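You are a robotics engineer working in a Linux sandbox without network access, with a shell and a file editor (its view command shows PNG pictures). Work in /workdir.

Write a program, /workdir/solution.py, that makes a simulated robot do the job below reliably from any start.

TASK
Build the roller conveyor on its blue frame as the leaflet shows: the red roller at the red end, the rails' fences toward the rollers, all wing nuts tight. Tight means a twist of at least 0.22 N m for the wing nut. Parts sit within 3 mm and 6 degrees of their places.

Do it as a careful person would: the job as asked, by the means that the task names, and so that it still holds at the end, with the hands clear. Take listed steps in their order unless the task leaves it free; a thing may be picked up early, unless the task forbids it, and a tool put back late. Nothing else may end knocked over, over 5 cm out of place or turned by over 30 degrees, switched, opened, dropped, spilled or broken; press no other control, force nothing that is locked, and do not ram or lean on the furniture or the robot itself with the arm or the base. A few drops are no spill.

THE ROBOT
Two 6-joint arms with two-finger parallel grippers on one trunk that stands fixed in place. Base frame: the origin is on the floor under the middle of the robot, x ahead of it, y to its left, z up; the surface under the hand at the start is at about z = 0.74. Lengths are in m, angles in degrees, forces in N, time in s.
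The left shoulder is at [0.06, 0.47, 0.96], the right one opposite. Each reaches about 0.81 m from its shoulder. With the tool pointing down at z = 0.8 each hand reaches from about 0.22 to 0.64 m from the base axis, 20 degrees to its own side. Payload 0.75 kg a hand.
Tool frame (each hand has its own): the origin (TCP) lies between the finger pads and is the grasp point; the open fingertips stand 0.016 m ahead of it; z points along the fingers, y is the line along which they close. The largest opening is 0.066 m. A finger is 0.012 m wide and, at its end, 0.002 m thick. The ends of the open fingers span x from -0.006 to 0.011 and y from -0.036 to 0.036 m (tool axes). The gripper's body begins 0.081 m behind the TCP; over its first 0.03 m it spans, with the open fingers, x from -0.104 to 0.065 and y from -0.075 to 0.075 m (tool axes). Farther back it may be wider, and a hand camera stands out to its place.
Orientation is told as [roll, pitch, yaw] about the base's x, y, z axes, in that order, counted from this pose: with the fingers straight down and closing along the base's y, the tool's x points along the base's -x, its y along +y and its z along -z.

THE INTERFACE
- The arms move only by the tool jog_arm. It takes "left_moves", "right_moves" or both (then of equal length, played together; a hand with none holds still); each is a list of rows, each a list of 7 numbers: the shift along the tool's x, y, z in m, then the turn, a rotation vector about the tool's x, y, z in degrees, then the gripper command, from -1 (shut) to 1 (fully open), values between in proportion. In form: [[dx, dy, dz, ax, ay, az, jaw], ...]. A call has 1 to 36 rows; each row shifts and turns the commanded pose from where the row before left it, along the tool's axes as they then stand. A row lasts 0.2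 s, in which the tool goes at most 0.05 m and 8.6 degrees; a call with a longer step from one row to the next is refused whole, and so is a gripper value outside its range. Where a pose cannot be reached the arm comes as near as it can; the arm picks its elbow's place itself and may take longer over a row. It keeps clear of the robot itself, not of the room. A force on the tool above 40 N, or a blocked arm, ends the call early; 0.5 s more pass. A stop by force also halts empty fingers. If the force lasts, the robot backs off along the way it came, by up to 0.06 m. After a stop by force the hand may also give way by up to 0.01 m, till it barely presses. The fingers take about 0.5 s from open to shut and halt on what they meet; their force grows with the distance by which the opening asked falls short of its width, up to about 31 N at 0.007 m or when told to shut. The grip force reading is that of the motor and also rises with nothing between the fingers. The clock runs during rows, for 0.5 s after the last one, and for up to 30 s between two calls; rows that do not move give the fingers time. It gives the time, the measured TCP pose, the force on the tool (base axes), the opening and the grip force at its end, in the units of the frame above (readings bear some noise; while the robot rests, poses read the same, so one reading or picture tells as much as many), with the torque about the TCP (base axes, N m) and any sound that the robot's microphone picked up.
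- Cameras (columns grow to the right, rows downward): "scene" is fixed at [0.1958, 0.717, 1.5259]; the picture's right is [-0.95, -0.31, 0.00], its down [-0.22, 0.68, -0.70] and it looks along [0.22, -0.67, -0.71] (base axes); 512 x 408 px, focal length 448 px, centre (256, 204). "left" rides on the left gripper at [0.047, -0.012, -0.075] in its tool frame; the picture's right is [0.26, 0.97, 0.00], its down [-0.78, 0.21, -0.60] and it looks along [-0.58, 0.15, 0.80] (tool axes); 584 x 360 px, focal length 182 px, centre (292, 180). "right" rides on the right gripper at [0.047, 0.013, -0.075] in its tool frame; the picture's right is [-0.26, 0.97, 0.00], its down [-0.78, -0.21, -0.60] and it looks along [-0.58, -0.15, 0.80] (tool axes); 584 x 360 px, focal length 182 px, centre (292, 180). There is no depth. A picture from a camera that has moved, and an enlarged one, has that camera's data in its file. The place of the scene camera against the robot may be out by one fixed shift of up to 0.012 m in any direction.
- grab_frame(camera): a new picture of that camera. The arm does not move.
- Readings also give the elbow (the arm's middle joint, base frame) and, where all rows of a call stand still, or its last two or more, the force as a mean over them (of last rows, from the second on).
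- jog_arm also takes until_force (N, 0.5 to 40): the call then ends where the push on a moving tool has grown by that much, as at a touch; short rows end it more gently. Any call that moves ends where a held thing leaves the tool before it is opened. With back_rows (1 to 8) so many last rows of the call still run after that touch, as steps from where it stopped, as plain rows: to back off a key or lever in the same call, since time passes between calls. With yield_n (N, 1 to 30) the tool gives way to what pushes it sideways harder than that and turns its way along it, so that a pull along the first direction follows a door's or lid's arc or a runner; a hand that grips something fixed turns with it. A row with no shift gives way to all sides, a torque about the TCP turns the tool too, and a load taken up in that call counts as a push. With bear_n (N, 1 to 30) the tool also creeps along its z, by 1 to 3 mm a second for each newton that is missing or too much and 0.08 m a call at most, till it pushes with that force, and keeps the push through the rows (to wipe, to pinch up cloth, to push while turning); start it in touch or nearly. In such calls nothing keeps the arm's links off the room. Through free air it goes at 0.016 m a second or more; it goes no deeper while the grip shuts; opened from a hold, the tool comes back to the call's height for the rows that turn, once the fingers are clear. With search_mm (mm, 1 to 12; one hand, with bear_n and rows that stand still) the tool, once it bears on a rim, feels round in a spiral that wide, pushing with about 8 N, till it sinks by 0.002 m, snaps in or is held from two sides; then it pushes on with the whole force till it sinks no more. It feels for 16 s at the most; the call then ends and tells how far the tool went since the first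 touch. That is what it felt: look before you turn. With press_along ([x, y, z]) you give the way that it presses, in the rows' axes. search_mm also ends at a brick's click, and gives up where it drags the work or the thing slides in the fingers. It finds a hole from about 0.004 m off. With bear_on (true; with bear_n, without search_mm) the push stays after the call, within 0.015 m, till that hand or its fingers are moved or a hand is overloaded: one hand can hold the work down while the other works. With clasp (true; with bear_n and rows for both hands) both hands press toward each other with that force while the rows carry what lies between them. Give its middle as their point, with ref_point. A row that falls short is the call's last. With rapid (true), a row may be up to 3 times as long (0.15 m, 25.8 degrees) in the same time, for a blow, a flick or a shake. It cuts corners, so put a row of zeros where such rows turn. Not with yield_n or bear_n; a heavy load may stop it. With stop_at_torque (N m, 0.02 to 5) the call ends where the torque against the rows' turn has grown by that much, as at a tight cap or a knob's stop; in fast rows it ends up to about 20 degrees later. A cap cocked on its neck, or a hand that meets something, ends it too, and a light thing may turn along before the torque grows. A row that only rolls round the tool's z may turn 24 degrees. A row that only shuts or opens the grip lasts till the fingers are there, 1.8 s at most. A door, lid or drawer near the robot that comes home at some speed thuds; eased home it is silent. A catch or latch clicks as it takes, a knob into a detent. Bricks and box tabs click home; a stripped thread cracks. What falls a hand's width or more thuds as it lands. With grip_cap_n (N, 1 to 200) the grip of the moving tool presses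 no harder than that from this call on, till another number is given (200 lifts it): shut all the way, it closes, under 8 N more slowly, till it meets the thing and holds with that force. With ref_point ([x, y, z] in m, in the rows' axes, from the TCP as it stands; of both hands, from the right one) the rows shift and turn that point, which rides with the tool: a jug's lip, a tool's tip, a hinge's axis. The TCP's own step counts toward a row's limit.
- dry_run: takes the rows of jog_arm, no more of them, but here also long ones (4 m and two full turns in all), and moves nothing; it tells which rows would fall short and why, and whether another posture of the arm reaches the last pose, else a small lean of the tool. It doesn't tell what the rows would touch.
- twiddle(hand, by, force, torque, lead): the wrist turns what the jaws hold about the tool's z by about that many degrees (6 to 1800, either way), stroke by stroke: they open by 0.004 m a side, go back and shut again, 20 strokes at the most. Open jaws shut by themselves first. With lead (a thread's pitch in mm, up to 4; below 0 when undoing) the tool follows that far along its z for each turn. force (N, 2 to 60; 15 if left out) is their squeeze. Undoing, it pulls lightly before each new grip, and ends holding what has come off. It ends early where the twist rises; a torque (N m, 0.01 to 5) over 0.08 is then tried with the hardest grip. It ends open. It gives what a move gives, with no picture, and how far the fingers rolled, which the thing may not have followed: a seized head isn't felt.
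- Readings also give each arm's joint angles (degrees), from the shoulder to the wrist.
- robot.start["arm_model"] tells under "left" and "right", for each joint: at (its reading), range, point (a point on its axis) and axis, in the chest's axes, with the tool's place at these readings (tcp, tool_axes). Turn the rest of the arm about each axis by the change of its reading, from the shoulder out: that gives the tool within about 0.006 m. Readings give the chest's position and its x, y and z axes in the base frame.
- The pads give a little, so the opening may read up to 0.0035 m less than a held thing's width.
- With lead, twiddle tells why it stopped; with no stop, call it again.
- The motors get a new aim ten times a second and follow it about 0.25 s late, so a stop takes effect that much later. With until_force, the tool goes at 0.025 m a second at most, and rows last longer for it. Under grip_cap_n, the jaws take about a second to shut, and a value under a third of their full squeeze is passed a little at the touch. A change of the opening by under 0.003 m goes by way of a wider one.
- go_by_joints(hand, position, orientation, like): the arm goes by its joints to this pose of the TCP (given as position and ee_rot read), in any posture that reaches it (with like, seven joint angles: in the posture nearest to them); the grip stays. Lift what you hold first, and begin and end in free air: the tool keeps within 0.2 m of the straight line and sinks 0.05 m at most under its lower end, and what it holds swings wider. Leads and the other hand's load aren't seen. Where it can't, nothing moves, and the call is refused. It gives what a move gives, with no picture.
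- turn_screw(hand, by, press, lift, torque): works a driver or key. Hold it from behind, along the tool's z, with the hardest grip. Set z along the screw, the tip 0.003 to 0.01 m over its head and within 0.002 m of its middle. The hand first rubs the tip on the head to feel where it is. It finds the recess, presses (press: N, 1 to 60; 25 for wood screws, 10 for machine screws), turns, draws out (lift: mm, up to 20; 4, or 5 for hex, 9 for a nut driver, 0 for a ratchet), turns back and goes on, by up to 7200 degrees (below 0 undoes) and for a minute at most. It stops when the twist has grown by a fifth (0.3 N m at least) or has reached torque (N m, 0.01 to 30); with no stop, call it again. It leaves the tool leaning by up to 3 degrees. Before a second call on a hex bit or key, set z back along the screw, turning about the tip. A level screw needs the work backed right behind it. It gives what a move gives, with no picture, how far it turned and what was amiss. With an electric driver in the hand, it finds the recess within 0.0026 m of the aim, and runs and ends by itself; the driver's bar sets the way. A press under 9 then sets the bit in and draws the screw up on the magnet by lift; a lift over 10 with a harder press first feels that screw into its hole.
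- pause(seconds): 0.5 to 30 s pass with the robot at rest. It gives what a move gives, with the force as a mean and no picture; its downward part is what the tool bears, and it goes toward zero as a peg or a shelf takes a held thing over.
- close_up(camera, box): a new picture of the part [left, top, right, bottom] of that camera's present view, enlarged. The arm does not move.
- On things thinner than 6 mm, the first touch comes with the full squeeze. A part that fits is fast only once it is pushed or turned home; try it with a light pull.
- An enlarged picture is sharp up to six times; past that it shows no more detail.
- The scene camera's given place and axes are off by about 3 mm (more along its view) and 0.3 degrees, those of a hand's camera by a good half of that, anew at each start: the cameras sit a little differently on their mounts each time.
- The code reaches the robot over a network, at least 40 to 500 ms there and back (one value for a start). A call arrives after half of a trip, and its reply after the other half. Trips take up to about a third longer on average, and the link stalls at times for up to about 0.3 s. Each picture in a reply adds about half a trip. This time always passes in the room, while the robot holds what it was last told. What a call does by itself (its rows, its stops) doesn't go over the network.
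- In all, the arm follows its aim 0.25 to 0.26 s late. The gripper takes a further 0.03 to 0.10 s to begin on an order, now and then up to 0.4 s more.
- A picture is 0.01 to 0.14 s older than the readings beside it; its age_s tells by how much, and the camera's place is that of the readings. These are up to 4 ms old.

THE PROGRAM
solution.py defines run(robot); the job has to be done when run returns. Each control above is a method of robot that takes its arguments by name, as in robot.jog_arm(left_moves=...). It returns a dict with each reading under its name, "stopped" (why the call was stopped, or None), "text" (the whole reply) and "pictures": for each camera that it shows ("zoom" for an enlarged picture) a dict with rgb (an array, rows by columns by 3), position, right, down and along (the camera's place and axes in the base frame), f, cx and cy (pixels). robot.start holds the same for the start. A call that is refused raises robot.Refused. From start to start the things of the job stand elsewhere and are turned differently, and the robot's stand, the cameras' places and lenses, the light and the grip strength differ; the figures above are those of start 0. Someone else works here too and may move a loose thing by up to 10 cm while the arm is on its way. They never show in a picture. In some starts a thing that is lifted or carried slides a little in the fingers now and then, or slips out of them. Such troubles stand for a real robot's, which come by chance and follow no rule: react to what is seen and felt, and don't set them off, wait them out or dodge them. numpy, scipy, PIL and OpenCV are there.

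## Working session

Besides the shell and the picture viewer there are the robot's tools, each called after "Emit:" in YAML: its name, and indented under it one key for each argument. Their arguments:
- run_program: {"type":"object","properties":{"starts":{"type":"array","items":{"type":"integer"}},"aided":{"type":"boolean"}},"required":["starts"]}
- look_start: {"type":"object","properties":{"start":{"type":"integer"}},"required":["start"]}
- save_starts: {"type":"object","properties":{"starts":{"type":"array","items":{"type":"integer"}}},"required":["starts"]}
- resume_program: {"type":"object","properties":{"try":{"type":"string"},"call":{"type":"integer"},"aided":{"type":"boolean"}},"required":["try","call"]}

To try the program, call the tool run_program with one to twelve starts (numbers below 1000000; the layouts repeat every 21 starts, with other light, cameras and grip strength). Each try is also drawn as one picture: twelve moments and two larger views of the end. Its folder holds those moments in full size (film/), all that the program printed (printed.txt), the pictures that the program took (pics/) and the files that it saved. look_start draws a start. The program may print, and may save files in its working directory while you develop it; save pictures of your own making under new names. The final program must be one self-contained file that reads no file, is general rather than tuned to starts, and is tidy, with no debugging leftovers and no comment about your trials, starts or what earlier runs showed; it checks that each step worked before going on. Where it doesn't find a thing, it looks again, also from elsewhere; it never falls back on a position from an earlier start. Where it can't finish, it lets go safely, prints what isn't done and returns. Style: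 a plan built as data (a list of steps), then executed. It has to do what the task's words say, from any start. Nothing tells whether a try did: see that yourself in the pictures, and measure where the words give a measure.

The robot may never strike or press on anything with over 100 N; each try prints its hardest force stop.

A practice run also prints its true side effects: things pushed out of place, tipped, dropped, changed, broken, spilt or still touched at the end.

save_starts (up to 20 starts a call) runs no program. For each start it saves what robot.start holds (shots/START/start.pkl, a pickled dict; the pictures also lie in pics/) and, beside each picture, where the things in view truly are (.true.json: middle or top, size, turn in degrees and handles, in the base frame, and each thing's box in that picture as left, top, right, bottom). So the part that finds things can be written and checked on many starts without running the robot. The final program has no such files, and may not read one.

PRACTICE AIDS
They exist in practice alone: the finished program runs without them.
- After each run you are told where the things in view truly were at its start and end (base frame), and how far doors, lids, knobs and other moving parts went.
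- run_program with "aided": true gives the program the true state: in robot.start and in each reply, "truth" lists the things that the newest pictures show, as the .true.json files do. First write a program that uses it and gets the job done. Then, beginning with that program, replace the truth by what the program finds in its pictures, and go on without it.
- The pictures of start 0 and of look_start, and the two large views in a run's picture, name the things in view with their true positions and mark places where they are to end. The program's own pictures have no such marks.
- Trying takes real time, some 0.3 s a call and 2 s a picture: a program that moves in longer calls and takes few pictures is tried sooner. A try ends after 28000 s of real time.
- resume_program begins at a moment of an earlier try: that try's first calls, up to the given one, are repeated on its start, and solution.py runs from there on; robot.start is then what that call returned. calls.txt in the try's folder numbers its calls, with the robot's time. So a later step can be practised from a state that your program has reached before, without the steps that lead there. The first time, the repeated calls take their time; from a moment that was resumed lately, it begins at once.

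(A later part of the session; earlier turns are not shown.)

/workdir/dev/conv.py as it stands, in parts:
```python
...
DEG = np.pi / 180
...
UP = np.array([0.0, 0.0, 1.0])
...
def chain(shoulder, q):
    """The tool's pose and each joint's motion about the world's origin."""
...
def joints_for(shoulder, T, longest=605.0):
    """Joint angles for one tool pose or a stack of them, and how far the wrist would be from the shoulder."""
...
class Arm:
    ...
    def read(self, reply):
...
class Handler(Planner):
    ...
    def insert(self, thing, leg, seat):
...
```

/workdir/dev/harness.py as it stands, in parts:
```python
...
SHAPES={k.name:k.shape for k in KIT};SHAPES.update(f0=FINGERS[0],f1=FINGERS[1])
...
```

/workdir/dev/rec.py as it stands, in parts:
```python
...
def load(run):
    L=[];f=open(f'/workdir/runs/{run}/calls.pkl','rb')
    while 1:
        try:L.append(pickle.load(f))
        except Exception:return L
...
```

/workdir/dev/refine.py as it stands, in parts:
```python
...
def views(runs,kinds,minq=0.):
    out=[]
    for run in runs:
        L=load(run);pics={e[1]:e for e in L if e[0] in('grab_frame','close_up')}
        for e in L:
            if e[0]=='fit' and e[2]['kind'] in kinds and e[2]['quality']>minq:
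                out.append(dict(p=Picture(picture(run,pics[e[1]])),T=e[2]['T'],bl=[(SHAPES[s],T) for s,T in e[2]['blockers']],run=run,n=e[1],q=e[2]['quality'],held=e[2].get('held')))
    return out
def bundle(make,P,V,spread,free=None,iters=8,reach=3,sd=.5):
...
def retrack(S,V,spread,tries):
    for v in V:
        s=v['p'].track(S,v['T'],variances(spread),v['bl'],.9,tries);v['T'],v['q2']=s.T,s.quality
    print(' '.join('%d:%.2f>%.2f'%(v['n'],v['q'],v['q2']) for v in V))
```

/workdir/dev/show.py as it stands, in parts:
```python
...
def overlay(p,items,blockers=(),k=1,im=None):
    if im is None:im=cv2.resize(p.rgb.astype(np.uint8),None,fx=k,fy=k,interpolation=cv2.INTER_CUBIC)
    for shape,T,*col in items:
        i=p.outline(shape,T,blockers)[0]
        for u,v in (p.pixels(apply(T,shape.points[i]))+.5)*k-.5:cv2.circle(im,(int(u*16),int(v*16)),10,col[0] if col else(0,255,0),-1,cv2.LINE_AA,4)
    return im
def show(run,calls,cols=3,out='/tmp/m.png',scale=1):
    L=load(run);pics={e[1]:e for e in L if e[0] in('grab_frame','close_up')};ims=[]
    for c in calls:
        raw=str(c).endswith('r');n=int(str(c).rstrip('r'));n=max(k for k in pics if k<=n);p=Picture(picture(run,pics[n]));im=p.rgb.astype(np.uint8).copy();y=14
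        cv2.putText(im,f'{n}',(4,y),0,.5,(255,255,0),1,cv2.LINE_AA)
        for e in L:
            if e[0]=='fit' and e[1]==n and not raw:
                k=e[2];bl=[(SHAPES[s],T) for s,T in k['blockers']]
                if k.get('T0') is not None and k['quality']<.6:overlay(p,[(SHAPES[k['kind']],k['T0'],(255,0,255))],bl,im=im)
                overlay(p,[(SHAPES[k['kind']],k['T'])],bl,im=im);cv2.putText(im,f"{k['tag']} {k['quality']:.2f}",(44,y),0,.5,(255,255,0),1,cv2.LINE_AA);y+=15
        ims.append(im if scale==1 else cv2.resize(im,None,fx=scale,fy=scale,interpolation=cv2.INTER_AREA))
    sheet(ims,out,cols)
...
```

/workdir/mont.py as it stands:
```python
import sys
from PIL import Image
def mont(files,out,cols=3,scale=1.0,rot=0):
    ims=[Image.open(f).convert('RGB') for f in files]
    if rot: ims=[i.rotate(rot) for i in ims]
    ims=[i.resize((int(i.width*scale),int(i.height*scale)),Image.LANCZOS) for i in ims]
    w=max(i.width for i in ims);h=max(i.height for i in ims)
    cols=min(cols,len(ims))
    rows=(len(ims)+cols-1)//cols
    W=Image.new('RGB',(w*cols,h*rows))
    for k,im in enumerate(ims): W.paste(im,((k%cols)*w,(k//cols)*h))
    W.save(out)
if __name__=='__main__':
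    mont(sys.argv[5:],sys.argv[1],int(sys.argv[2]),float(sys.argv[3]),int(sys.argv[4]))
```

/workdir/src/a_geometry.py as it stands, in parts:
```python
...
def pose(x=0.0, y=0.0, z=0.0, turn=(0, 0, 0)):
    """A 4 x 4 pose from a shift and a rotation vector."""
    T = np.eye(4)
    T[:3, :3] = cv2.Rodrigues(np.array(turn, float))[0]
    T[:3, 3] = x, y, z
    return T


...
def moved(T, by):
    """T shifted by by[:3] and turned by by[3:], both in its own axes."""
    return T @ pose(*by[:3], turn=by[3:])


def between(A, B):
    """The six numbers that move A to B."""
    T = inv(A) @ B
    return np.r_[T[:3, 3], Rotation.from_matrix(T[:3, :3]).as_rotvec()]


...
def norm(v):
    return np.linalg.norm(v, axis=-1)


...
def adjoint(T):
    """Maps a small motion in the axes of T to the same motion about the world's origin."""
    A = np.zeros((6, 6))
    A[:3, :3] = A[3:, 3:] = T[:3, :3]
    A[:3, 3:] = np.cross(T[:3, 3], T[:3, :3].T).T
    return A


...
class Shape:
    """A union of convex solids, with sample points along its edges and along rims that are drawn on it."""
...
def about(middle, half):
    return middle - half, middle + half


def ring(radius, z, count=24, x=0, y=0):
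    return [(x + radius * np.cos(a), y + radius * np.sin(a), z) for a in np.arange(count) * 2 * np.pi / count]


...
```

```bash
cd /workdir && cat runs/013_start0/log.txt | cut -c1-170; ls runs/013_start0/pics | wc -l; head -3 runs/013_start0/calls.txt; tail -2 runs/013_start0/calls.txt
```

```text
0 0 0s pick saddle bush [ 428.12 -295.71   -0.01] right cost 0.22 lean 4.96 w 14.10 to [440.79 -37.94  29.94]
1 3 130s   see saddle bush q 0.82 sh 1.00 chi 7 [ 0.9 -1.9 -0.7] [-0.  -0.1 -0.2]
1 5 132s   see saddle bush q 0.86 sh 1.00 chi 4 [ 0.1  0.1 -0.8] [-0.  -0.1  0. ]
2 6 133s     inch [ 0.9  -1.12 -0.94] cmd [-1.6  -7.12 -0.94] went [-0.82 -3.05 -1.9 ] F [2.1, 2.3, 0.3]
2 7 134s     inch [1.69 1.95 0.99] cmd [4.19 7.45 0.99] went [1.34 1.84 1.18] F [-6.1, -3.0, 3.1]
1 7 134s   settle 2 [ 0.41  0.13 -0.18] [ 0.05 -0.38  0.56]
1 8 135s   gripped 13.50 31.20
1 10 137s   see saddle bush q 0.81 sh 0.86 chi 1 [ 0.3 -0.2 -0.3] [ 0.1  0.2 -0.5]
0 10 137s STATE picked-105 16:45:24
1 12 142s   see frame q 0.73 sh 0.59 chi 1 [0.1 0.2 0. ] [-0.   0.   0.1]
1 13 142s   see saddle bush q 0.93 sh 0.86 chi 0 [ 0.   0.  -0.1] [-0.  0.  0.]
2 15 144s     inch [0.4  1.79 2.39] cmd [ 0.4   3.29 -2.61] went [1.66 2.35 5.14] F [-8.1, -9.1, -0.7]
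2 16 145s     inch [-1.28 -0.7  -2.75] cmd [-2.28 -1.7   1.  ] went [-0.71 -0.59 -2.5 ] F [9.0, 9.9, -0.4]
2 17 146s     inch [-0.57 -0.11 -0.26] cmd [-0.57 -0.11  0.99] went [-0.7  -0.9  -1.39] F [10.6, 9.7, -1.8]
2 18 147s     inch [0.18 0.89 1.12] cmd [ 1.18  2.39 -5.13] went [0.73 2.93 2.86] F [-9.2, -9.8, 0.6]
2 19 148s     inch [-0.68 -2.21 -1.74] cmd [ 2.82 -7.21  3.26] went [-1.48 -4.38 -6.7 ] F [10.3, 11.9, -2.0]
2 20 149s     inch [1.09 2.48 4.91] cmd [-2.41  6.98 -1.34] went [0.25 2.73 4.07] F [-7.1, -7.1, -1.2]
2 21 150s     inch [ 0.75 -0.37  0.84] cmd [ 5.25 -4.37  0.84] went [ 1.32 -0.09  1.89] F [-8.0, -7.6, -0.8]
2 22 151s     inch [-0.56 -0.27 -1.06] cmd [-3.06 -0.27  2.69] went [ 0.1 -0.   0.2] F [6.5, 7.7, -1.1]
2 23 152s     inch [-0.66 -0.27 -1.26] cmd [-3.16  2.23 -0.01] went [ 0.09  0.11 -0.1 ] F [8.7, 9.9, -0.8]
2 24 153s     inch [-0.8  -0.42 -1.15] cmd [-0.3  -0.42  0.1 ] went [-1.3  -1.4  -2.49] F [11.7, 10.6, -2.0]
1 24 153s   settle 9 [-0.8  -0.42 -1.15] [ 0.17  0.05 -0.11]
1 25 153s   see frame q 0.76 sh 0.58 chi 2 [-0.1 -0.   0.4] [ 0.  -0.   0.1]
1 26 153s   see saddle bush q 0.93 sh 0.86 chi 0 [ 0.   0.  -0.1] [-0.  0.  0.]
2 27 154s     inch [ 0.67  0.96 -2.38] cmd [ 1.17 -1.04 -7.38] went [ 0.47  0.73 -3.12] F [8.1, 7.6, -0.1]
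1 27 154s   settle 1 [0.05 0.1  0.73] [-0.13  0.32 -0.24]
2 28 155s     inch [ 0.05  0.1  -8.  ] cmd [ -0.45  -1.4  -14.25] went [ 0.36  0.68 -6.45] F [3.9, 3.8, 1.6]
1 28 155s   down [ -0.47  -0.75 -24.86] [-0.55  0.82 -0.29] [3.9, 3.8, 1.6]
2 29 156s     inch [-0.47 -0.75 -8.  ] cmd [ 3.03  0.75 -5.5 ] went [-0.31 -0.09 -6.2 ] F [-5.6, -4.4, 2.0]
1 29 156s   down [ -0.01  -0.54 -18.67] [-0.21  0.63 -0.07] [-5.6, -4.4, 2.0]
2 30 157s     inch [-0.01 -0.54 -8.  ] cmd [-1.51 -3.04 -9.25] went [-0.22  0.01 -7.74] F [2.7, 4.0, 2.1]
1 30 157s   down [  0.08  -0.65 -10.98] [-0.6   1.03  0.08] [2.7, 4.0, 2.1]
2 31 158s     inch [ 0.08 -0.65 -8.  ] cmd [ 0.58 -1.15 -8.  ] went [ 0.57  0.12 -4.91] F [1.4, 2.2, 2.5]
1 31 158s   down [-0.53 -0.81 -6.08] [-0.68  1.13  0.2 ] [1.4, 2.2, 2.5]
2 32 159s     inch [-0.53 -0.81 -8.  ] cmd [ 2.47  2.69 -0.5 ] went [-0.17  0.2  -4.89] F [-8.9, -9.3, 2.0]
1 32 159s   down [-0.1  -0.79 -1.2 ] [-0.18  0.74  0.11] [-8.9, -9.3, 2.0]
2 33 160s     inch [-0.1  -0.79 -5.2 ] cmd [-1.6  -2.29 -3.95] went [ 0.38  0.23 -0.11] F [4.7, 7.1, 7.8]
1 33 160s   down [-0.62 -1.15 -1.09] [-0.49  1.04  0.12] [4.7, 7.1, 7.8]
1 34 160s   see saddle bush q 0.87 sh 0.56 chi 0 [ 0.  0. -0.] [-0.1 -0.  -0. ]
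1 37 163s   see saddle bush q 0.86 sh 0.78 chi 1 [ 0.8 -0.1  0.1] [ 0.1 -0.1  0.2]
0 37 163s fitted saddle bush [ 0.64 -0.11  1.23  0.13 -0.06  0.21]
0 37 163s pick saddle bush [ 516.84 -127.52   -0.01] right cost 1.28 lean 20.00 w 14.10 to [440.77  30.82  30.08]
1 40 168s   see saddle bush q 0.85 sh 1.00 chi 2 [ 0.4 -0.2 -0.3] [ 0.1 -0.1  0.1]
1 42 170s   see saddle bush q 0.84 sh 1.00 chi 2 [ 0.2  0.1 -0.6] [-0.   0.   0.1]
2 43 171s     inch [ 1.8  -0.25 -0.89] cmd [6.8  1.25 2.86] went [5.88 0.13 0.99] F [-7.5, -6.3, 1.9]
2 44 172s     inch [-4.14 -0.23 -1.87] cmd [-8.14  4.27  8.13] went [-5.33  2.6  -1.96] F [7.9, 5.0, -4.9]
2 45 173s     inch [ 1.28 -2.65  0.12] cmd [ 7.28 -5.15 -1.13] went [ 1.92 -5.24 -0.81] F [-4.4, -2.2, -1.8]
2 46 174s     inch [-0.48  2.66  0.96] cmd [-4.48  6.66 -2.79] went [-1.13  4.91  2.09] F [-4.6, -4.9, 0.2]
2 47 174s     inch [ 0.57 -2.32 -1.14] cmd [ 2.07 -8.32  2.61] went [ 1.65 -3.28 -1.33] F [7.2, 6.8, -3.0]
2 48 176s     inch [-1.06  0.94  0.2 ] cmd [-3.06  6.44  0.2 ] went [-1.87  1.6   0.02] F [1.2, 0.7, -3.2]
2 49 176s     inch [ 0.81 -0.62  0.19] cmd [ 4.81 -4.62 -1.06] went [ 1.28 -1.99 -0.01] F [-2.2, -0.5, -1.9]
2 50 177s     inch [-0.47  1.38  0.21] cmd [-4.47  5.38 -2.29] went [-1.37  2.8   0.31] F [-0.6, -2.5, -0.8]
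2 51 178s     inch [ 0.87 -1.44 -0.09] cmd [ 4.87 -5.44  1.16] went [ 2.68 -3.09  0.48] F [-5.1, -3.1, 0.0]
2 52 179s     inch [-1.79  1.63 -0.55] cmd [-5.79  5.63  3.2 ] went [-2.83  4.1   0.22] F [3.3, 2.1, -3.6]
1 52 179s   settle 9 [-1.79  1.63 -0.55] [-0.38 -0.88 -0.23]
1 53 181s   gripped 13.60 30.70
1 55 182s   see saddle bush q 0.91 sh 0.87 chi 2 [ 0.8 -0.  -0.9] [ 0.7  0.4 -0.7]
0 55 182s STATE picked-35 16:45:53
1 57 187s   see frame q 0.77 sh 0.34 chi 2 [-0.3  0.4  0.1] [-0.1  0.  -0. ]
1 58 187s   see saddle bush q 0.96 sh 0.87 chi 0 [ 0.   0.  -0.1] [0.  0.1 0. ]
2 59 188s     inch [-3.49  1.57 -5.57] cmd [-6.49  8.07 -0.57] went [-5.92  4.44 -6.57] F [-9.8, -13.1, 0.7]
2 60 189s     inch [ 2.68 -2.65  1.02] cmd [ 7.68 -6.15  1.02] went [ 4.21 -4.3   0.6 ] F [-10.3, -11.1, 0.8]
2 61 190s     inch [-1.46  1.76  0.42] cmd [-6.46  4.76  0.42] went [-1.97  3.02  0.79] F [-0.7, -2.6, 0.6]
2 62 191s     inch [ 0.48 -1.36 -0.37] cmd [ 4.98 -5.36  3.38] went [ 1.   -1.81 -0.5 ] F [-2.2, -1.4, -0.2]
2 63 192s     inch [-0.42  0.55  0.13] cmd [-4.92  4.55 -1.12] went [-0.6   1.21 -0.1 ] F [3.2, 1.9, 0.3]
2 64 193s     inch [ 0.09 -0.72  0.22] cmd [ 5.09 -4.22  1.47] went [-0.4  -1.42 -0.3 ] F [-3.6, -4.9, -1.6]
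2 65 194s     inch [0.63 0.79 0.52] cmd [-1.87  2.29 -4.48] went [1.29 1.13 0.49] F [0.9, 1.0, 1.3]
2 66 195s     inch [-0.84 -0.48  0.01] cmd [2.16 0.52 2.51] went [-0.36  0.1   1.98] F [-9.8, -11.1, 0.0]
2 67 196s     inch [-0.37 -0.53 -1.97] cmd [-1.37 -1.53  1.78] went [ 0.1  0.1 -0.2] F [5.7, 7.0, 1.0]
2 68 197s     inch [-0.47 -0.64 -1.77] cmd [ 0.03 -0.64 -0.52] went [-0.32 -0.6  -2.09] F [7.0, 8.0, 0.4]
1 68 197s   settle 9 [-0.47 -0.64 -1.77] [ 0.   -0.55  0.14]
1 69 197s   see frame q 0.76 sh 0.34 chi 2 [-0.1  0.5  0.1] [-0.  0.  0.]
1 70 197s   see saddle bush q 0.95 sh 0.87 chi 0 [ 0.   0.  -0.1] [-0.   0.   0.1]
2 71 198s     inch [-0.13  0.36 -3.54] cmd [-4.13  2.86 -6.04] went [ 0.25 -0.65 -4.79] F [6.4, 5.4, 0.3]
2 72 199s     inch [-0.45  0.97  1.23] cmd [ 0.55  1.97 -1.27] went [-0.87  1.21  1.79] F [-11.2, -12.6, 0.9]
2 73 200s     inch [ 0.44 -0.29 -0.56] cmd [ 4.94 -3.79 -0.56] went [ 0.51 -0.1  -0.8 ] F [-11.4, -11.0, 0.7]
1 73 200s   settle 3 [-0.06 -0.15  0.23] [-0.21 -0.47  0.15]
2 74 201s     inch [-0.06 -0.15 -8.  ] cmd [ -2.56  -1.65 -10.5 ] went [-0.49 -0.27 -8.62] F [3.1, 4.5, 1.1]
1 74 201s   down [  0.4    0.05 -23.2 ] [-0.39 -0.16  0.2 ] [3.1, 4.5, 1.1]
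2 75 202s     inch [ 0.4   0.05 -8.  ] cmd [ 0.4   1.55 -8.  ] went [ 0.08 -0.08 -7.98] F [-7.1, -6.9, 2.0]
1 75 202s   down [  0.45   0.24 -15.21] [-0.24 -0.35  0.04] [-7.1, -6.9, 2.0]
2 76 203s     inch [ 0.45  0.24 -8.  ] cmd [-0.05  1.24 -6.75] went [ 0.07 -0.08 -7.59] F [-10.6, -10.8, 1.9]
1 76 203s   down [ 0.51  0.38 -7.61] [-0.06 -0.45 -0.04] [-10.6, -10.8, 1.9]
2 77 204s     inch [ 0.51  0.38 -8.  ] cmd [ 2.51 -0.62 -6.75] went [ 0.59  0.72 -6.68] F [-11.3, -13.7, 3.0]
1 77 204s   down [-0.09 -0.28 -0.92] [-0.08 -0.55  0.16] [-11.3, -13.7, 3.0]
2 78 204s     inch [-0.09 -0.28 -4.92] cmd [-2.09 -1.78 -3.67] went [ 0.44  0.12 -0.24] F [5.7, 6.0, 8.7]
1 78 204s   down [-0.53 -0.6  -0.71] [-0.08 -0.15  0.17] [5.7, 6.0, 8.7]
1 79 204s   see saddle bush q 0.87 sh 0.53 chi 0 [ 0.  0. -0.] [-0. -0. -0.]
1 82 208s   see saddle bush q 0.94 sh 0.77 chi 1 [ 0.6 -0.6  0.1] [ 0.3 -0.   0.1]
0 82 208s fitted saddle bush [ 0.51 -0.5   0.79  0.3  -0.03  0.13]
0 82 208s pick saddle bush [ 477.36 -212.23    0.  ] right cost 0.04 lean 0.01 w 26 to [288.  -9.   0.]
1 85 213s   see saddle bush q 0.86 sh 1.00 chi 7 [-1.  -0.2 -1.1] [-0.1 -0.1  0.1]
1 87 215s   see saddle bush q 0.68 sh 1.00 chi 4 [-0.2 -0.2 -0.7] [-0.1 -0.1 -0. ]
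2 88 216s     inch [ 0.36 -2.07 -0.93] cmd [ 0.86 -3.07  0.32] went [ 0.68 -2.6  -0.59] F [3.3, 1.5, 1.2]
1 88 216s   settle 1 [-0.29  0.53 -0.32] [ 0.27  0.04 -0.31]
1 89 217s   gripped 25.10 30.90
1 91 219s   see saddle bush q 0.89 sh 0.96 chi 2 [-0.3 -0.6 -1. ] [0.6 0.1 0.2]
2 95 230s     inch [-0.   -0.   -4.97] cmd [ 0.5   2.   -3.72] went [ 0.1   0.31 -3.29] F [-5.4, -9.6, 4.6]
1 98 233s   see saddle bush q 0.80 sh 1.00 chi 3 [ 0.2 -0.  -0.7] [-0.1  0.2  0.2]
0 98 233s pick saddle bush [292.85 -10.2   -0.02] left cost 0.38 lean 9.99 w 14.10 to [441.62 170.7   30.24]
1 102 247s   see saddle bush q 0.00 sh 1.00 chi 0 [0. 0. 0.] [ 0. -0. -0.]
48
1 4.8 s jog_arm
2 6.5 s jog_arm
3 6.5 s grab_frame
219 247.1 s jog_arm
220 247.2 s close_up
```

```bash
cd /workdir && export OMP_NUM_THREADS=1 OPENBLAS_NUM_THREADS=1; python dev/show.py 013_start0 5,10,12,34,37,57,87,98,102 3; cat > dev/joints.py <<'EOF'
import sys;sys.path.insert(0,'/workdir/dev')
from harness import *
from rec import *
def rd(r,h):
    T=pose(*(np.array(r[h+'_position'])*1000-740*UP));T[:3,:3]=Rotation.from_euler('xyz',r[h+'_ee_rot'],degrees=True).as_matrix()*[-1,1,-1];return T
def series(runs,h):
    """runs: [(run,last call)]"""
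    sh=np.array([60,470 if h=='left' else -470,220.]);C=None;out=[]
    for run,last in runs:
        L=load(run)
        if C is None:C=rd(L[0][3],h)
        for e in L:
            if e[0]=='jog_arm' and h+'_moves' in e[2] and e[1]<=last:
                for r in e[2][h+'_moves']:C=moved(C,np.array(r[:6])*[1e3,1e3,1e3,DEG,DEG,DEG])
                T=rd(e[3],h);out.append((e[1],joints_for(sh,C)[0]/DEG,joints_for(sh,T)[0]/DEG,len(e[2][h+'_moves']),e[3]['clock']))
    return out
if __name__=='__main__':
    S=series([(r.split(':')[0],int(r.split(':')[1])) for r in sys.argv[3:]],sys.argv[1]);k=int(sys.argv[2])
    for a,b in zip(S[-k-1:],S[-k:]):print(b[0],b[3],'dc',(b[1]-a[1])[[0,1,2,4]],'dq',(b[2]-a[2])[[0,1,2,4]],'lead',(b[1]-b[2])[[0,1,2,4]])
EOF
python dev/joints.py right 50 012_start0:118 013_start0:80 | sed 's/  */ /g'
```

```text
19 2 dc [-0.71 -1.13 1.53 -0.34] dq [-0.19 -0. 1.28 -0.48] lead [-0.2 -1.62 1. -0.68]
20 2 dc [ 0.67 1.03 -1.73 0.63] dq [ 0.15 -0.02 -0.75 0.4 ] lead [ 0.31 -0.56 0.02 -0.45]
21 2 dc [-0.7 0.04 -0.24 0.26] dq [-0.1 0.09 -0.55 0.46] lead [-0.28 -0.62 0.33 -0.64]
22 2 dc [ 0.21 -0.81 1.02 -0.23] dq [-0.01 0.01 -0.05 0.05] lead [-0.07 -1.43 1.41 -0.92]
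23 2 dc [ 0.39 -0.14 0.27 -0.16] dq [ 0. -0.09 0.2 -0.25] lead [ 0.32 -1.48 1.48 -0.84]
24 2 dc [-0.01 -0.15 0.26 -0.11] dq [-0.01 -0.1 0.67 -0.28] lead [ 0.33 -1.52 1.07 -0.67]
27 2 dc [-0.16 0.5 0.49 -0.97] dq [ 0.03 0.04 0.56 -1.03] lead [ 0.14 -1.06 1. -0.61]
28 2 dc [-0.06 0.69 1.48 -2.16] dq [ 0.01 0.05 1.2 -1.9 ] lead [ 0.07 -0.42 1.28 -0.88]
29 2 dc [-0.18 1.1 -1.05 -0.03] dq [-0.03 0.72 -0.17 -0.17] lead [-0.08 -0.03 0.41 -0.74]
30 2 dc [-0.1 -0.08 2. -1.91] dq [ 0.02 0.06 1.46 -2.07] lead [-0.2 -0.16 0.95 -0.59]
31 2 dc [-0.12 0.58 0.48 -1.04] dq [-0.04 0.41 0.19 -0.73] lead [-0.29 0.01 1.23 -0.9 ]
32 2 dc [ 0. 0.96 -1.79 0.83] dq [-0.01 0.95 -0.91 0.59] lead [-0.28 0.02 0.35 -0.66]
33 2 dc [-0.04 -0.34 1.48 -1.13] dq [-0. -0.25 0.54 -0.71] lead [-0.31 -0.07 1.29 -1.08]
35 3 dc [0. 0. 0. 0.] dq [-0.21 0.01 0.33 -0.53] lead [-0.1 -0.08 0.97 -0.55]
36 6 dc [ 0.13 -4.76 -2.9 5.4 ] dq [-0.01 -2.95 -2.48 5.78] lead [ 0.04 -1.9 0.55 -0.93]
38 2 dc [-0.01 -0.72 -0.78 1.5 ] dq [-0. -0.77 -0.66 1.3 ] lead [ 0.02 -1.85 0.43 -0.73]
39 17 dc [-10.06 -6.73 27.28 -33.81] dq [-10.09 -8.75 26.85 -33.91] lead [ 0.06 0.17 0.87 -0.63]
41 6 dc [-0.05 4.83 -0.14 -4.78] dq [ 0.06 4.72 0.59 -4.77] lead [-0.06 0.28 0.13 -0.64]
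43 2 dc [-0.35 0.67 -2.07 1.4 ] dq [-0.24 0.68 -1.63 0.99] lead [-0.16 0.27 -0.31 -0.23]
44 2 dc [ 0.95 -1.58 1.34 0.25] dq [0.66 0.02 0.24 0.35] lead [ 0.13 -1.33 0.79 -0.34]
45 2 dc [-0.97 0.57 -0.91 0.32] dq [-0.61 0.03 -0.01 0.47] lead [-0.23 -0.79 -0.11 -0.48]
46 2 dc [ 0.91 0.39 -0.14 -0.24] dq [ 0.53 -0.07 -0.23 -0.09] lead [ 0.15 -0.32 -0.03 -0.63]
47 2 dc [-0.9 -0.87 1.15 -0.3 ] dq [-0.45 0.04 0.23 -0.28] lead [-0.3 -1.23 0.9 -0.65]
48 2 dc [ 0.8 0.22 -0.48 0.27] dq [ 0.31 -0.05 0.07 0.09] lead [ 0.19 -0.96 0.36 -0.47]
49 2 dc [-0.75 0.29 -0.35 0.05] dq [-0.27 -0.03 0.06 -0.03] lead [-0.29 -0.65 -0.05 -0.39]
50 2 dc [ 0.79 0.21 0.11 -0.31] dq [ 0.35 0.02 -0.08 -0.03] lead [ 0.15 -0.46 0.14 -0.67]
51 2 dc [-0.83 -0.04 -0.19 0.23] dq [-0.49 -0.01 -0.09 0.09] lead [-0.18 -0.48 0.03 -0.53]
52 2 dc [ 0.91 -0.57 0.43 0.15] dq [ 0.6 0.01 -0.06 0.07] lead [ 0.13 -1.06 0.53 -0.44]
53 3 dc [0. 0. 0. 0.] dq [-0.02 -0.04 0.08 -0.08] lead [ 0.15 -1.03 0.44 -0.37]
54 5 dc [-0.32 -3.67 -0.49 3.41] dq [-0.03 -3.17 -0.18 3.93] lead [-0.13 -1.53 0.14 -0.89]
56 20 dc [ 11.17 13.11 -30.69 23.54] dq [ 11.01 11.67 -31.77 23.52] lead [ 0.03 -0.09 1.22 -0.88]
59 2 dc [ 1.02 0.59 -1.04 0.18] dq [ 0.71 0.81 -0.38 0. ] lead [ 0.35 -0.31 0.56 -0.7 ]
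60 2 dc [-0.98 0.05 -0.29 0.49] dq [-0.56 -0.02 -0.12 0.44] lead [-0.07 -0.24 0.39 -0.66]
61 2 dc [ 0.8 -0.24 0.4 -0.35] dq [ 0.31 0.08 -0.27 -0.06] lead [ 0.42 -0.57 1.05 -0.95]
62 2 dc [-0.73 -0.46 0.23 0.4 ] dq [-0.19 0.05 -0.04 0.27] lead [-0.12 -1.07 1.33 -0.82]
63 2 dc [ 0.67 0.12 -0.02 -0.27] dq [ 0.15 -0.02 0.09 -0.28] lead [ 0.4 -0.93 1.22 -0.8 ]
64 2 dc [-0.66 -0.04 -0.21 0.41] dq [-0.09 -0.07 0.15 0.28] lead [-0.17 -0.9 0.86 -0.67]
65 2 dc [ 0.29 0.46 -0.02 -0.5 ] dq [ 0.02 0. -0.03 -0.47] lead [ 0.1 -0.44 0.88 -0.7 ]
66 2 dc [-0.13 0.41 -1.29 0.89] dq [-0.01 0.08 -0.58 0.74] lead [-0.01 -0.12 0.16 -0.55]
67 2 dc [ 0. -0.77 1.17 -0.38] dq [-0. 0.06 -0.08 0.02] lead [-0.01 -0.95 1.4 -0.95]
68 2 dc [-0.04 -0.11 0.32 -0.19] dq [-0.01 0.04 0.31 -0.22] lead [-0.04 -1.1 1.41 -0.92]
71 2 dc [ 0.5 0.23 0.74 -1.06] dq [-0.01 -0.08 1.12 -1.29] lead [ 0.47 -0.79 1.03 -0.69]
72 2 dc [ 0.09 0.66 -1.05 0.35] dq [ 0.11 -0.04 -0.24 0.23] lead [ 0.45 -0.09 0.22 -0.57]
73 2 dc [-0.62 0.16 -0.2 0.2 ] dq [-0.03 0.23 -0.32 0.19] lead [-0.14 -0.16 0.34 -0.56]
74 2 dc [ 0.08 -0.14 2.33 -2.14] dq [-0. 0.07 1.61 -1.98] lead [-0.05 -0.36 1.06 -0.72]
75 2 dc [ 0.07 1.05 -0.49 -0.56] dq [-0.01 0.82 -0.08 -0.48] lead [ 0.03 -0.13 0.64 -0.8 ]
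76 2 dc [ 0.09 0.82 -0.29 -0.53] dq [-0.04 0.77 -0.05 -0.5 ] lead [ 0.15 -0.08 0.4 -0.83]
77 2 dc [-0.23 0.93 -0.52 -0.34] dq [ 0.03 0.88 -0.45 -0.37] lead [-0.11 -0.03 0.33 -0.8 ]
78 2 dc [ 0.04 -0.48 1.69 -1.18] dq [-0.11 -0.13 0.39 -0.5 ] lead [ 0.05 -0.38 1.64 -1.47]
80 3 dc [0. 0. 0. 0.] dq [-0.02 0.08 0.4 -0.7 ] lead [ 0.07 -0.46 1.23 -0.78]
```

View /tmp/m.png

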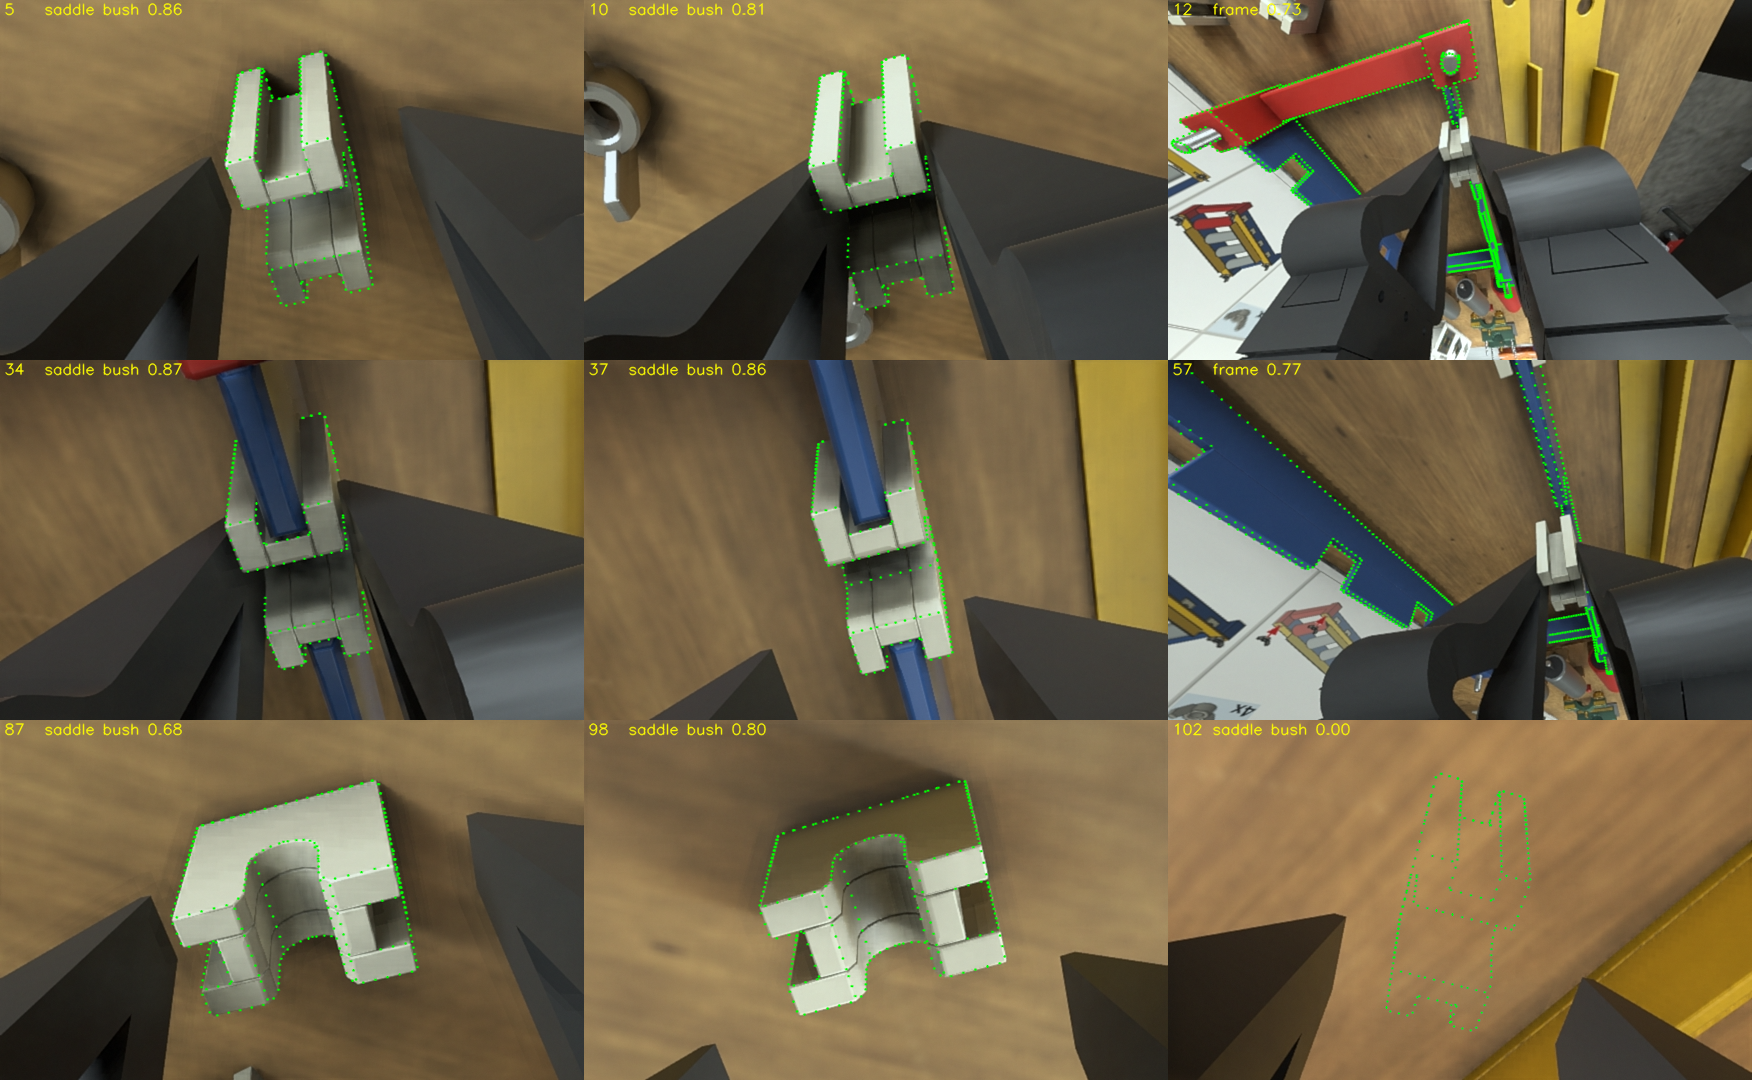

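View /workdir/runs/013_start0/film.png

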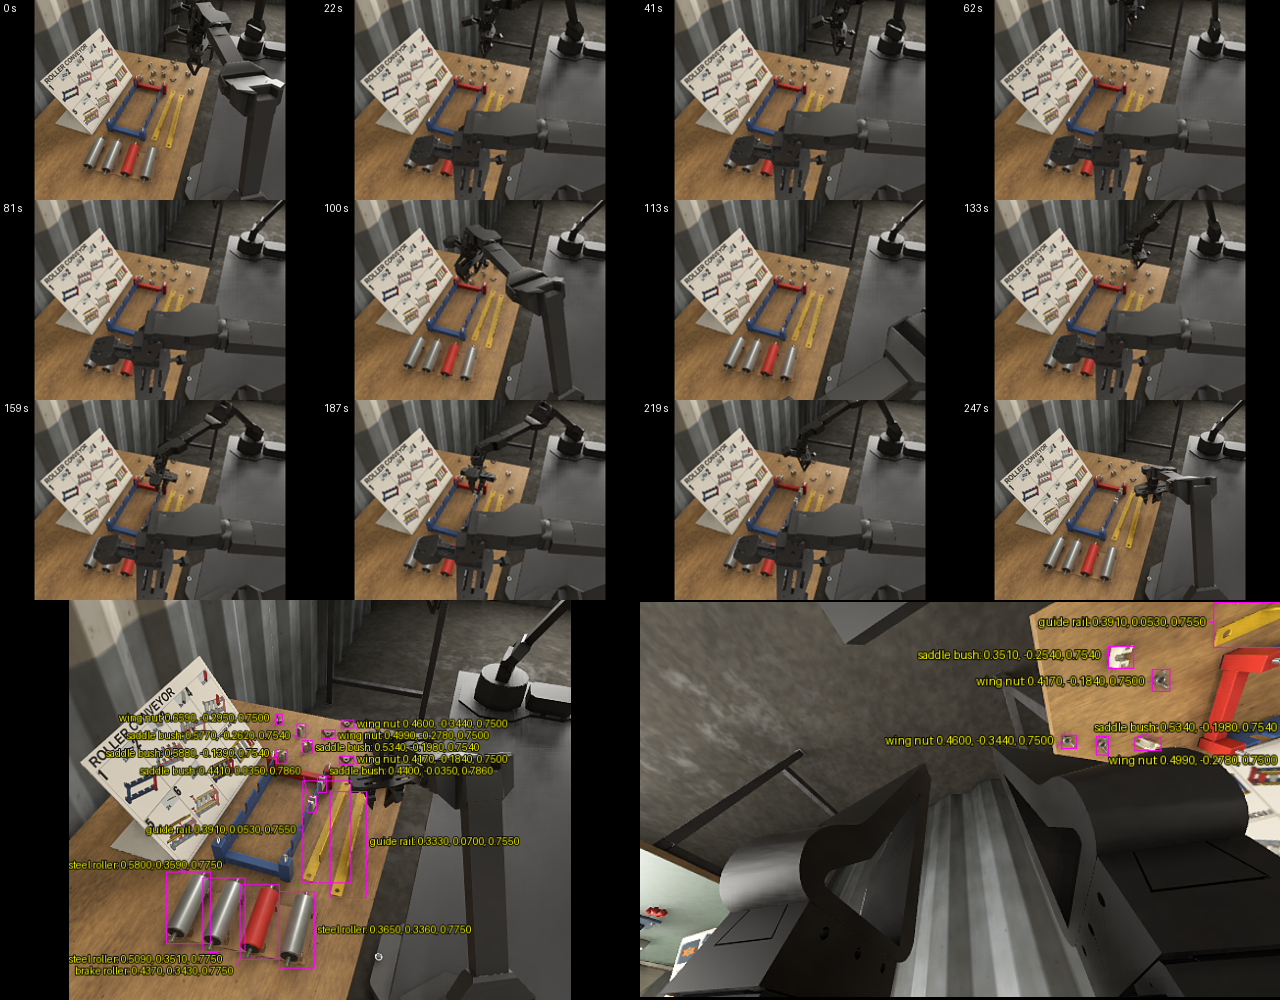

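```bash
cd /workdir && export OMP_NUM_THREADS=1 OPENBLAS_NUM_THREADS=1; python - <<'EOF'
s=open('dev/show.py').read()
s=s.replace("raw=str(c).endswith('r');n=int(str(c).rstrip('r'))","raw=str(c).endswith('r');n=int(str(c).rstrip('ra'))")
s=s.replace("                overlay(p,[(SHAPES[k['kind']],k['T'])],bl,im=im);","                if str(c).endswith('a'):overlay(p,[(s_,T_,(0,255,255)) for s_,T_ in bl],im=im)\n                overlay(p,[(SHAPES[k['kind']],k['T'])],bl,im=im);")
open('dev/show.py','w').write(s)
EOF
python dev/show.py 013_start0 102a 1; ls runs/013_start0/film/; python mont.py /tmp/m2.png 3 1 0 /tmp/m.png runs/013_start0/film/1[01]*
```

```text
00_0s.png
01_22s.png
02_41s.png
03_62s.png
04_81s.png
05_100s.png
06_113s.png
07_133s.png
08_159s.png
09_187s.png
10_219s.png
11_247s.png
```

View /tmp/m2.png

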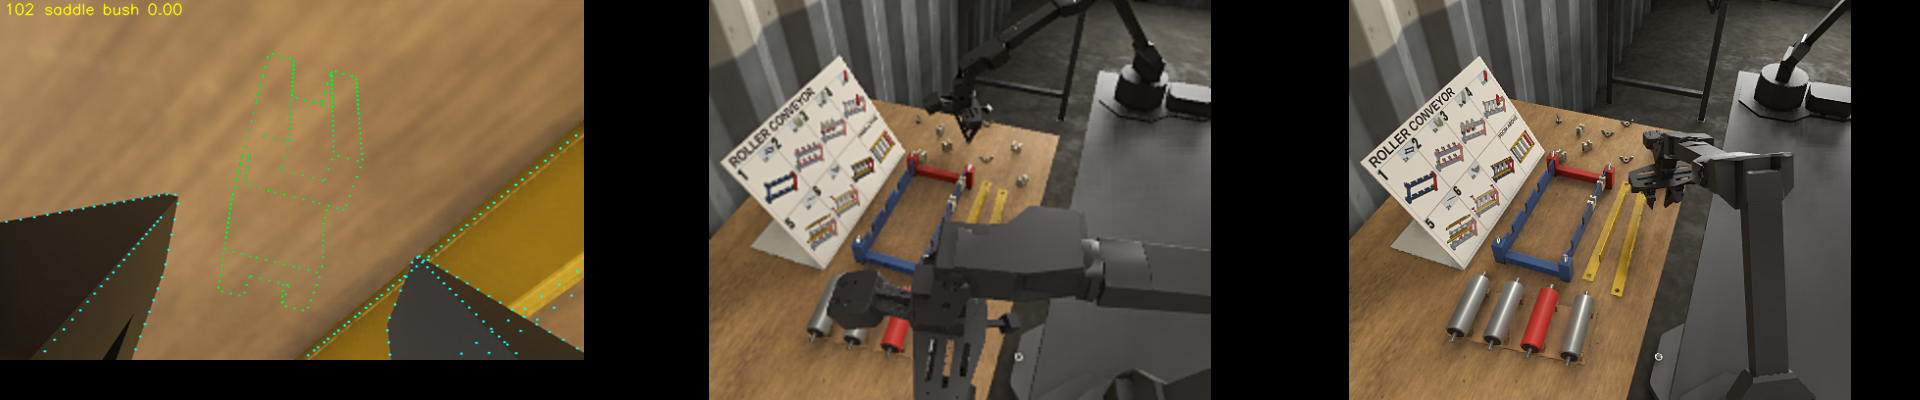

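```bash
cd /workdir && export OMP_NUM_THREADS=1 OPENBLAS_NUM_THREADS=1; ls runs/009* runs/010* -d; cat > dev/fitplay.py <<'EOF'
import sys;sys.path.insert(0,'/workdir/dev')
from joints import *
from scipy.optimize import minimize
def data(specs):
    D=[]
    for spec in specs:
        for h in('right','left'):
            S=series([(r.split(':')[0],int(r.split(':')[1])) for r in spec.split(',')],h);sh=np.array([60,470 if h=='left' else -470,220.]);out=[]
            for a,b in zip(S,S[1:]):
                T,ax=chain(sh,a[2]*DEG);J=(adjoint(pose(*-T[:3,3]))@ax)[:3]*DEG
                C0,C1=chain(sh,a[1]*DEG)[0],chain(sh,b[1]*DEG)[0];w=between(C0,C1)
                out.append((b[1],a[2],b[2],J,norm(w[3:])<1e-4 and 0<norm(w[:3])<16 and abs((J@(b[2]-a[2]))[2])<4.5))
            D.append(out)
    return D
def run(x,D,ret=False):
    S,G,al,al2=np.r_[x[:3],.1,x[3],.22],np.r_[x[4:7],1,1,1],x[7],x[8];E=[]
    for out in D:
        off=np.array([0,.4,0,0,0,0])
        for c,q0,q1,J,small in out:
            lead=c+off-q0;ex=lead-np.clip(lead,-S,S);dq=q1-q0
            if small:
                E.append(J@(dq-G*ex));seen=dq/G+S*np.sign(dq)
                off=off+al*(np.where(abs(dq)>.12,seen,np.clip(lead,-S-abs(dq),S+abs(dq)))-lead)
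            else:
                l=lead-dq;off=off+al2*(np.where(abs(dq)>.12,S*np.sign(dq),l)-l)*(norm(dq)<12);l=c+off-q1;off=off+np.clip(l,-S,S)-l
    E=np.array(E)
    return E if ret else np.mean(np.sqrt(.2+norm(E*[1,1,.5])**2))
if __name__=='__main__':
    D=data(sys.argv[1:]);x0=np.array([.3,.72,.42,.08,1,1,1,1,1]);E=run(x0,D,1);print(len(E),np.median(abs(E),0),np.sqrt((E**2).mean(0)),run(x0,D))
    r=minimize(run,x0*[1,1,1,1,1.2,1,1,.5,.5],args=(D,),method='Powell',options=dict(xtol=.02,ftol=1e-3));E=run(r.x,D,1);print(r.x,np.median(abs(E),0),np.sqrt((E**2).mean(0)),r.fun)
EOF
python dev/fitplay.py 012_start0:118,013_start0:999; python dev/fitplay.py $(for r in runs/009* runs/010*; do echo $(basename $r):999; done)
```

```text
runs/009_start0
runs/010_start0
36 [0.56 0.62 0.62] [0.89 1.18 1.3 ] 1.4917219671723534
[0.29 0.68 0.39 0.04 1.18 0.71 0.84 0.47 0.59] [0.35 0.29 0.39] [0.56 0.53 1.  ] 0.935826316778918
229 [0.19 0.17 0.2 ] [0.32 0.3  0.5 ] 0.6416196693766687
[0.31 0.81 0.54 0.18 1.04 0.97 0.98 0.52 3.52] [0.17 0.15 0.15] [0.29 0.27 0.42] 0.6109940977111677
```

```bash
cd /workdir && export OMP_NUM_THREADS=1 OPENBLAS_NUM_THREADS=1; cat > /tmp/a.py <<'EOF'
import sys;sys.path.insert(0,'/workdir/dev')
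from refine import *
def bush(W,Y,g,core,z0,H,r,zc,cx,cz):
    solids = []
    for ys, half, zz in (((-Y, -g), W, 0), ((g, Y), W, 0), ((-3.5, 3.5), core, z0)):
        solids.append(box(about(0, half), ys, (zz, zc-r)))
        prong = ((r, zz), (half, zz), (half, H), (r+cx, H), (r, H-cz))
        solids += [[(side * x, y, z) for x, z in prong for y in ys] for side in BOTH]
    for side, start in product(BOTH, (0, 30, 60)):
        arc = [(r * np.sin(a * DEG), zc - r * np.cos(a * DEG)) for a in (start, start + 30)]
        solids.append([(side * x, y, z) for x, z in arc + [(5.5, 12.3)] for y in about(0, Y)])
    return Shape(solids, 1.5)
P=dict(W=13,Y=7.05,g=3.05,core=9,z0=4,H=27.3,r=4.45,zc=17.8,cx=1.1,cz=1.9)
V=views(['013_start0'],['saddle bush'],.6)+views(['012_start0','012_start8','012_start6'],['saddle bush'],.7);sp=(2,2,2,1,1,2)
P['W']=12.85
S=bundle(bush,P,V,sp,[k for k in P if k not in('W',)],sd=1);retrack(S,V,(.5,)*6,1)
def rail(L,W,F,f0,H,r,t):
    return Shape([box(about(0, L), about(0, W), (0, t)), box(about(0, F), (f0, W), (0, H))], 3, [ring(r, t, x=x) for x in about(0, STUD_Y)])
P=dict(L=160,W=12,F=108,f0=9,H=30,r=4.85,t=3)
V=views(['012_start0','012_start8','012_start6','012_start19','011_start8','011_start19'],['guide rail'],.6)
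S=bundle(rail,P,V,(2,2,.7,.3,.3,2),sd=1);retrack(S,V,(.5,)*6,1)
EOF
python /tmp/a.py | sed 's/np.float64//g'
```

```text
{'W': 12.85, 'Y': (7.01), 'g': (3.14), 'core': (8.9), 'z0': (4.03), 'H': (27.25), 'r': (4.43), 'zc': (17.67), 'cx': (1.11), 'cz': (1.81)}
sd [0.01 0.01 0.02 0.08 0.08 0.02 0.08 0.03 0.12]
3:0.82>0.88 5:0.86>0.92 10:0.81>0.88 13:0.93>0.93 26:0.93>0.95 34:0.87>0.84 37:0.86>0.87 40:0.85>0.91 42:0.84>0.93 55:0.91>0.92 58:0.96>0.95 70:0.95>0.96 79:0.87>0.92 82:0.94>0.95 85:0.86>0.86 87:0.68>0.91 91:0.89>0.91 98:0.80>0.87 20:0.95>0.94 21:0.91>0.93 23:0.88>0.87 25:0.88>0.87 27:0.92>0.91 42:0.86>0.86 43:0.87>0.89 19:0.82>0.85 20:0.87>0.88 21:0.90>0.90 23:0.76>0.85 42:0.74>0.79 43:0.86>0.87 45:0.87>0.88 94:0.94>0.95 20:0.82>0.84 21:0.77>0.90 25:0.74>0.89 45:0.84>0.90 46:0.80>0.89 47:0.77>0.80 83:0.90>0.90 84:0.90>0.90
{'L': (160.0), 'W': (11.82), 'F': (107.39), 'f0': (9.32), 'H': (29.77), 'r': (4.7), 't': (3.18)}
sd [0.12 0.03 0.17 0.05 0.31 0.05 0.22]
14:0.98>1.00 36:0.81>0.92 35:0.86>0.95 36:0.74>0.94 35:0.67>0.69 36:0.89>0.93 118:0.64>0.63 14:0.85>0.95 38:0.81>0.92 29:0.77>0.91 30:0.74>0.94 119:0.91>0.97 14:0.79>0.94 32:0.76>0.91
```

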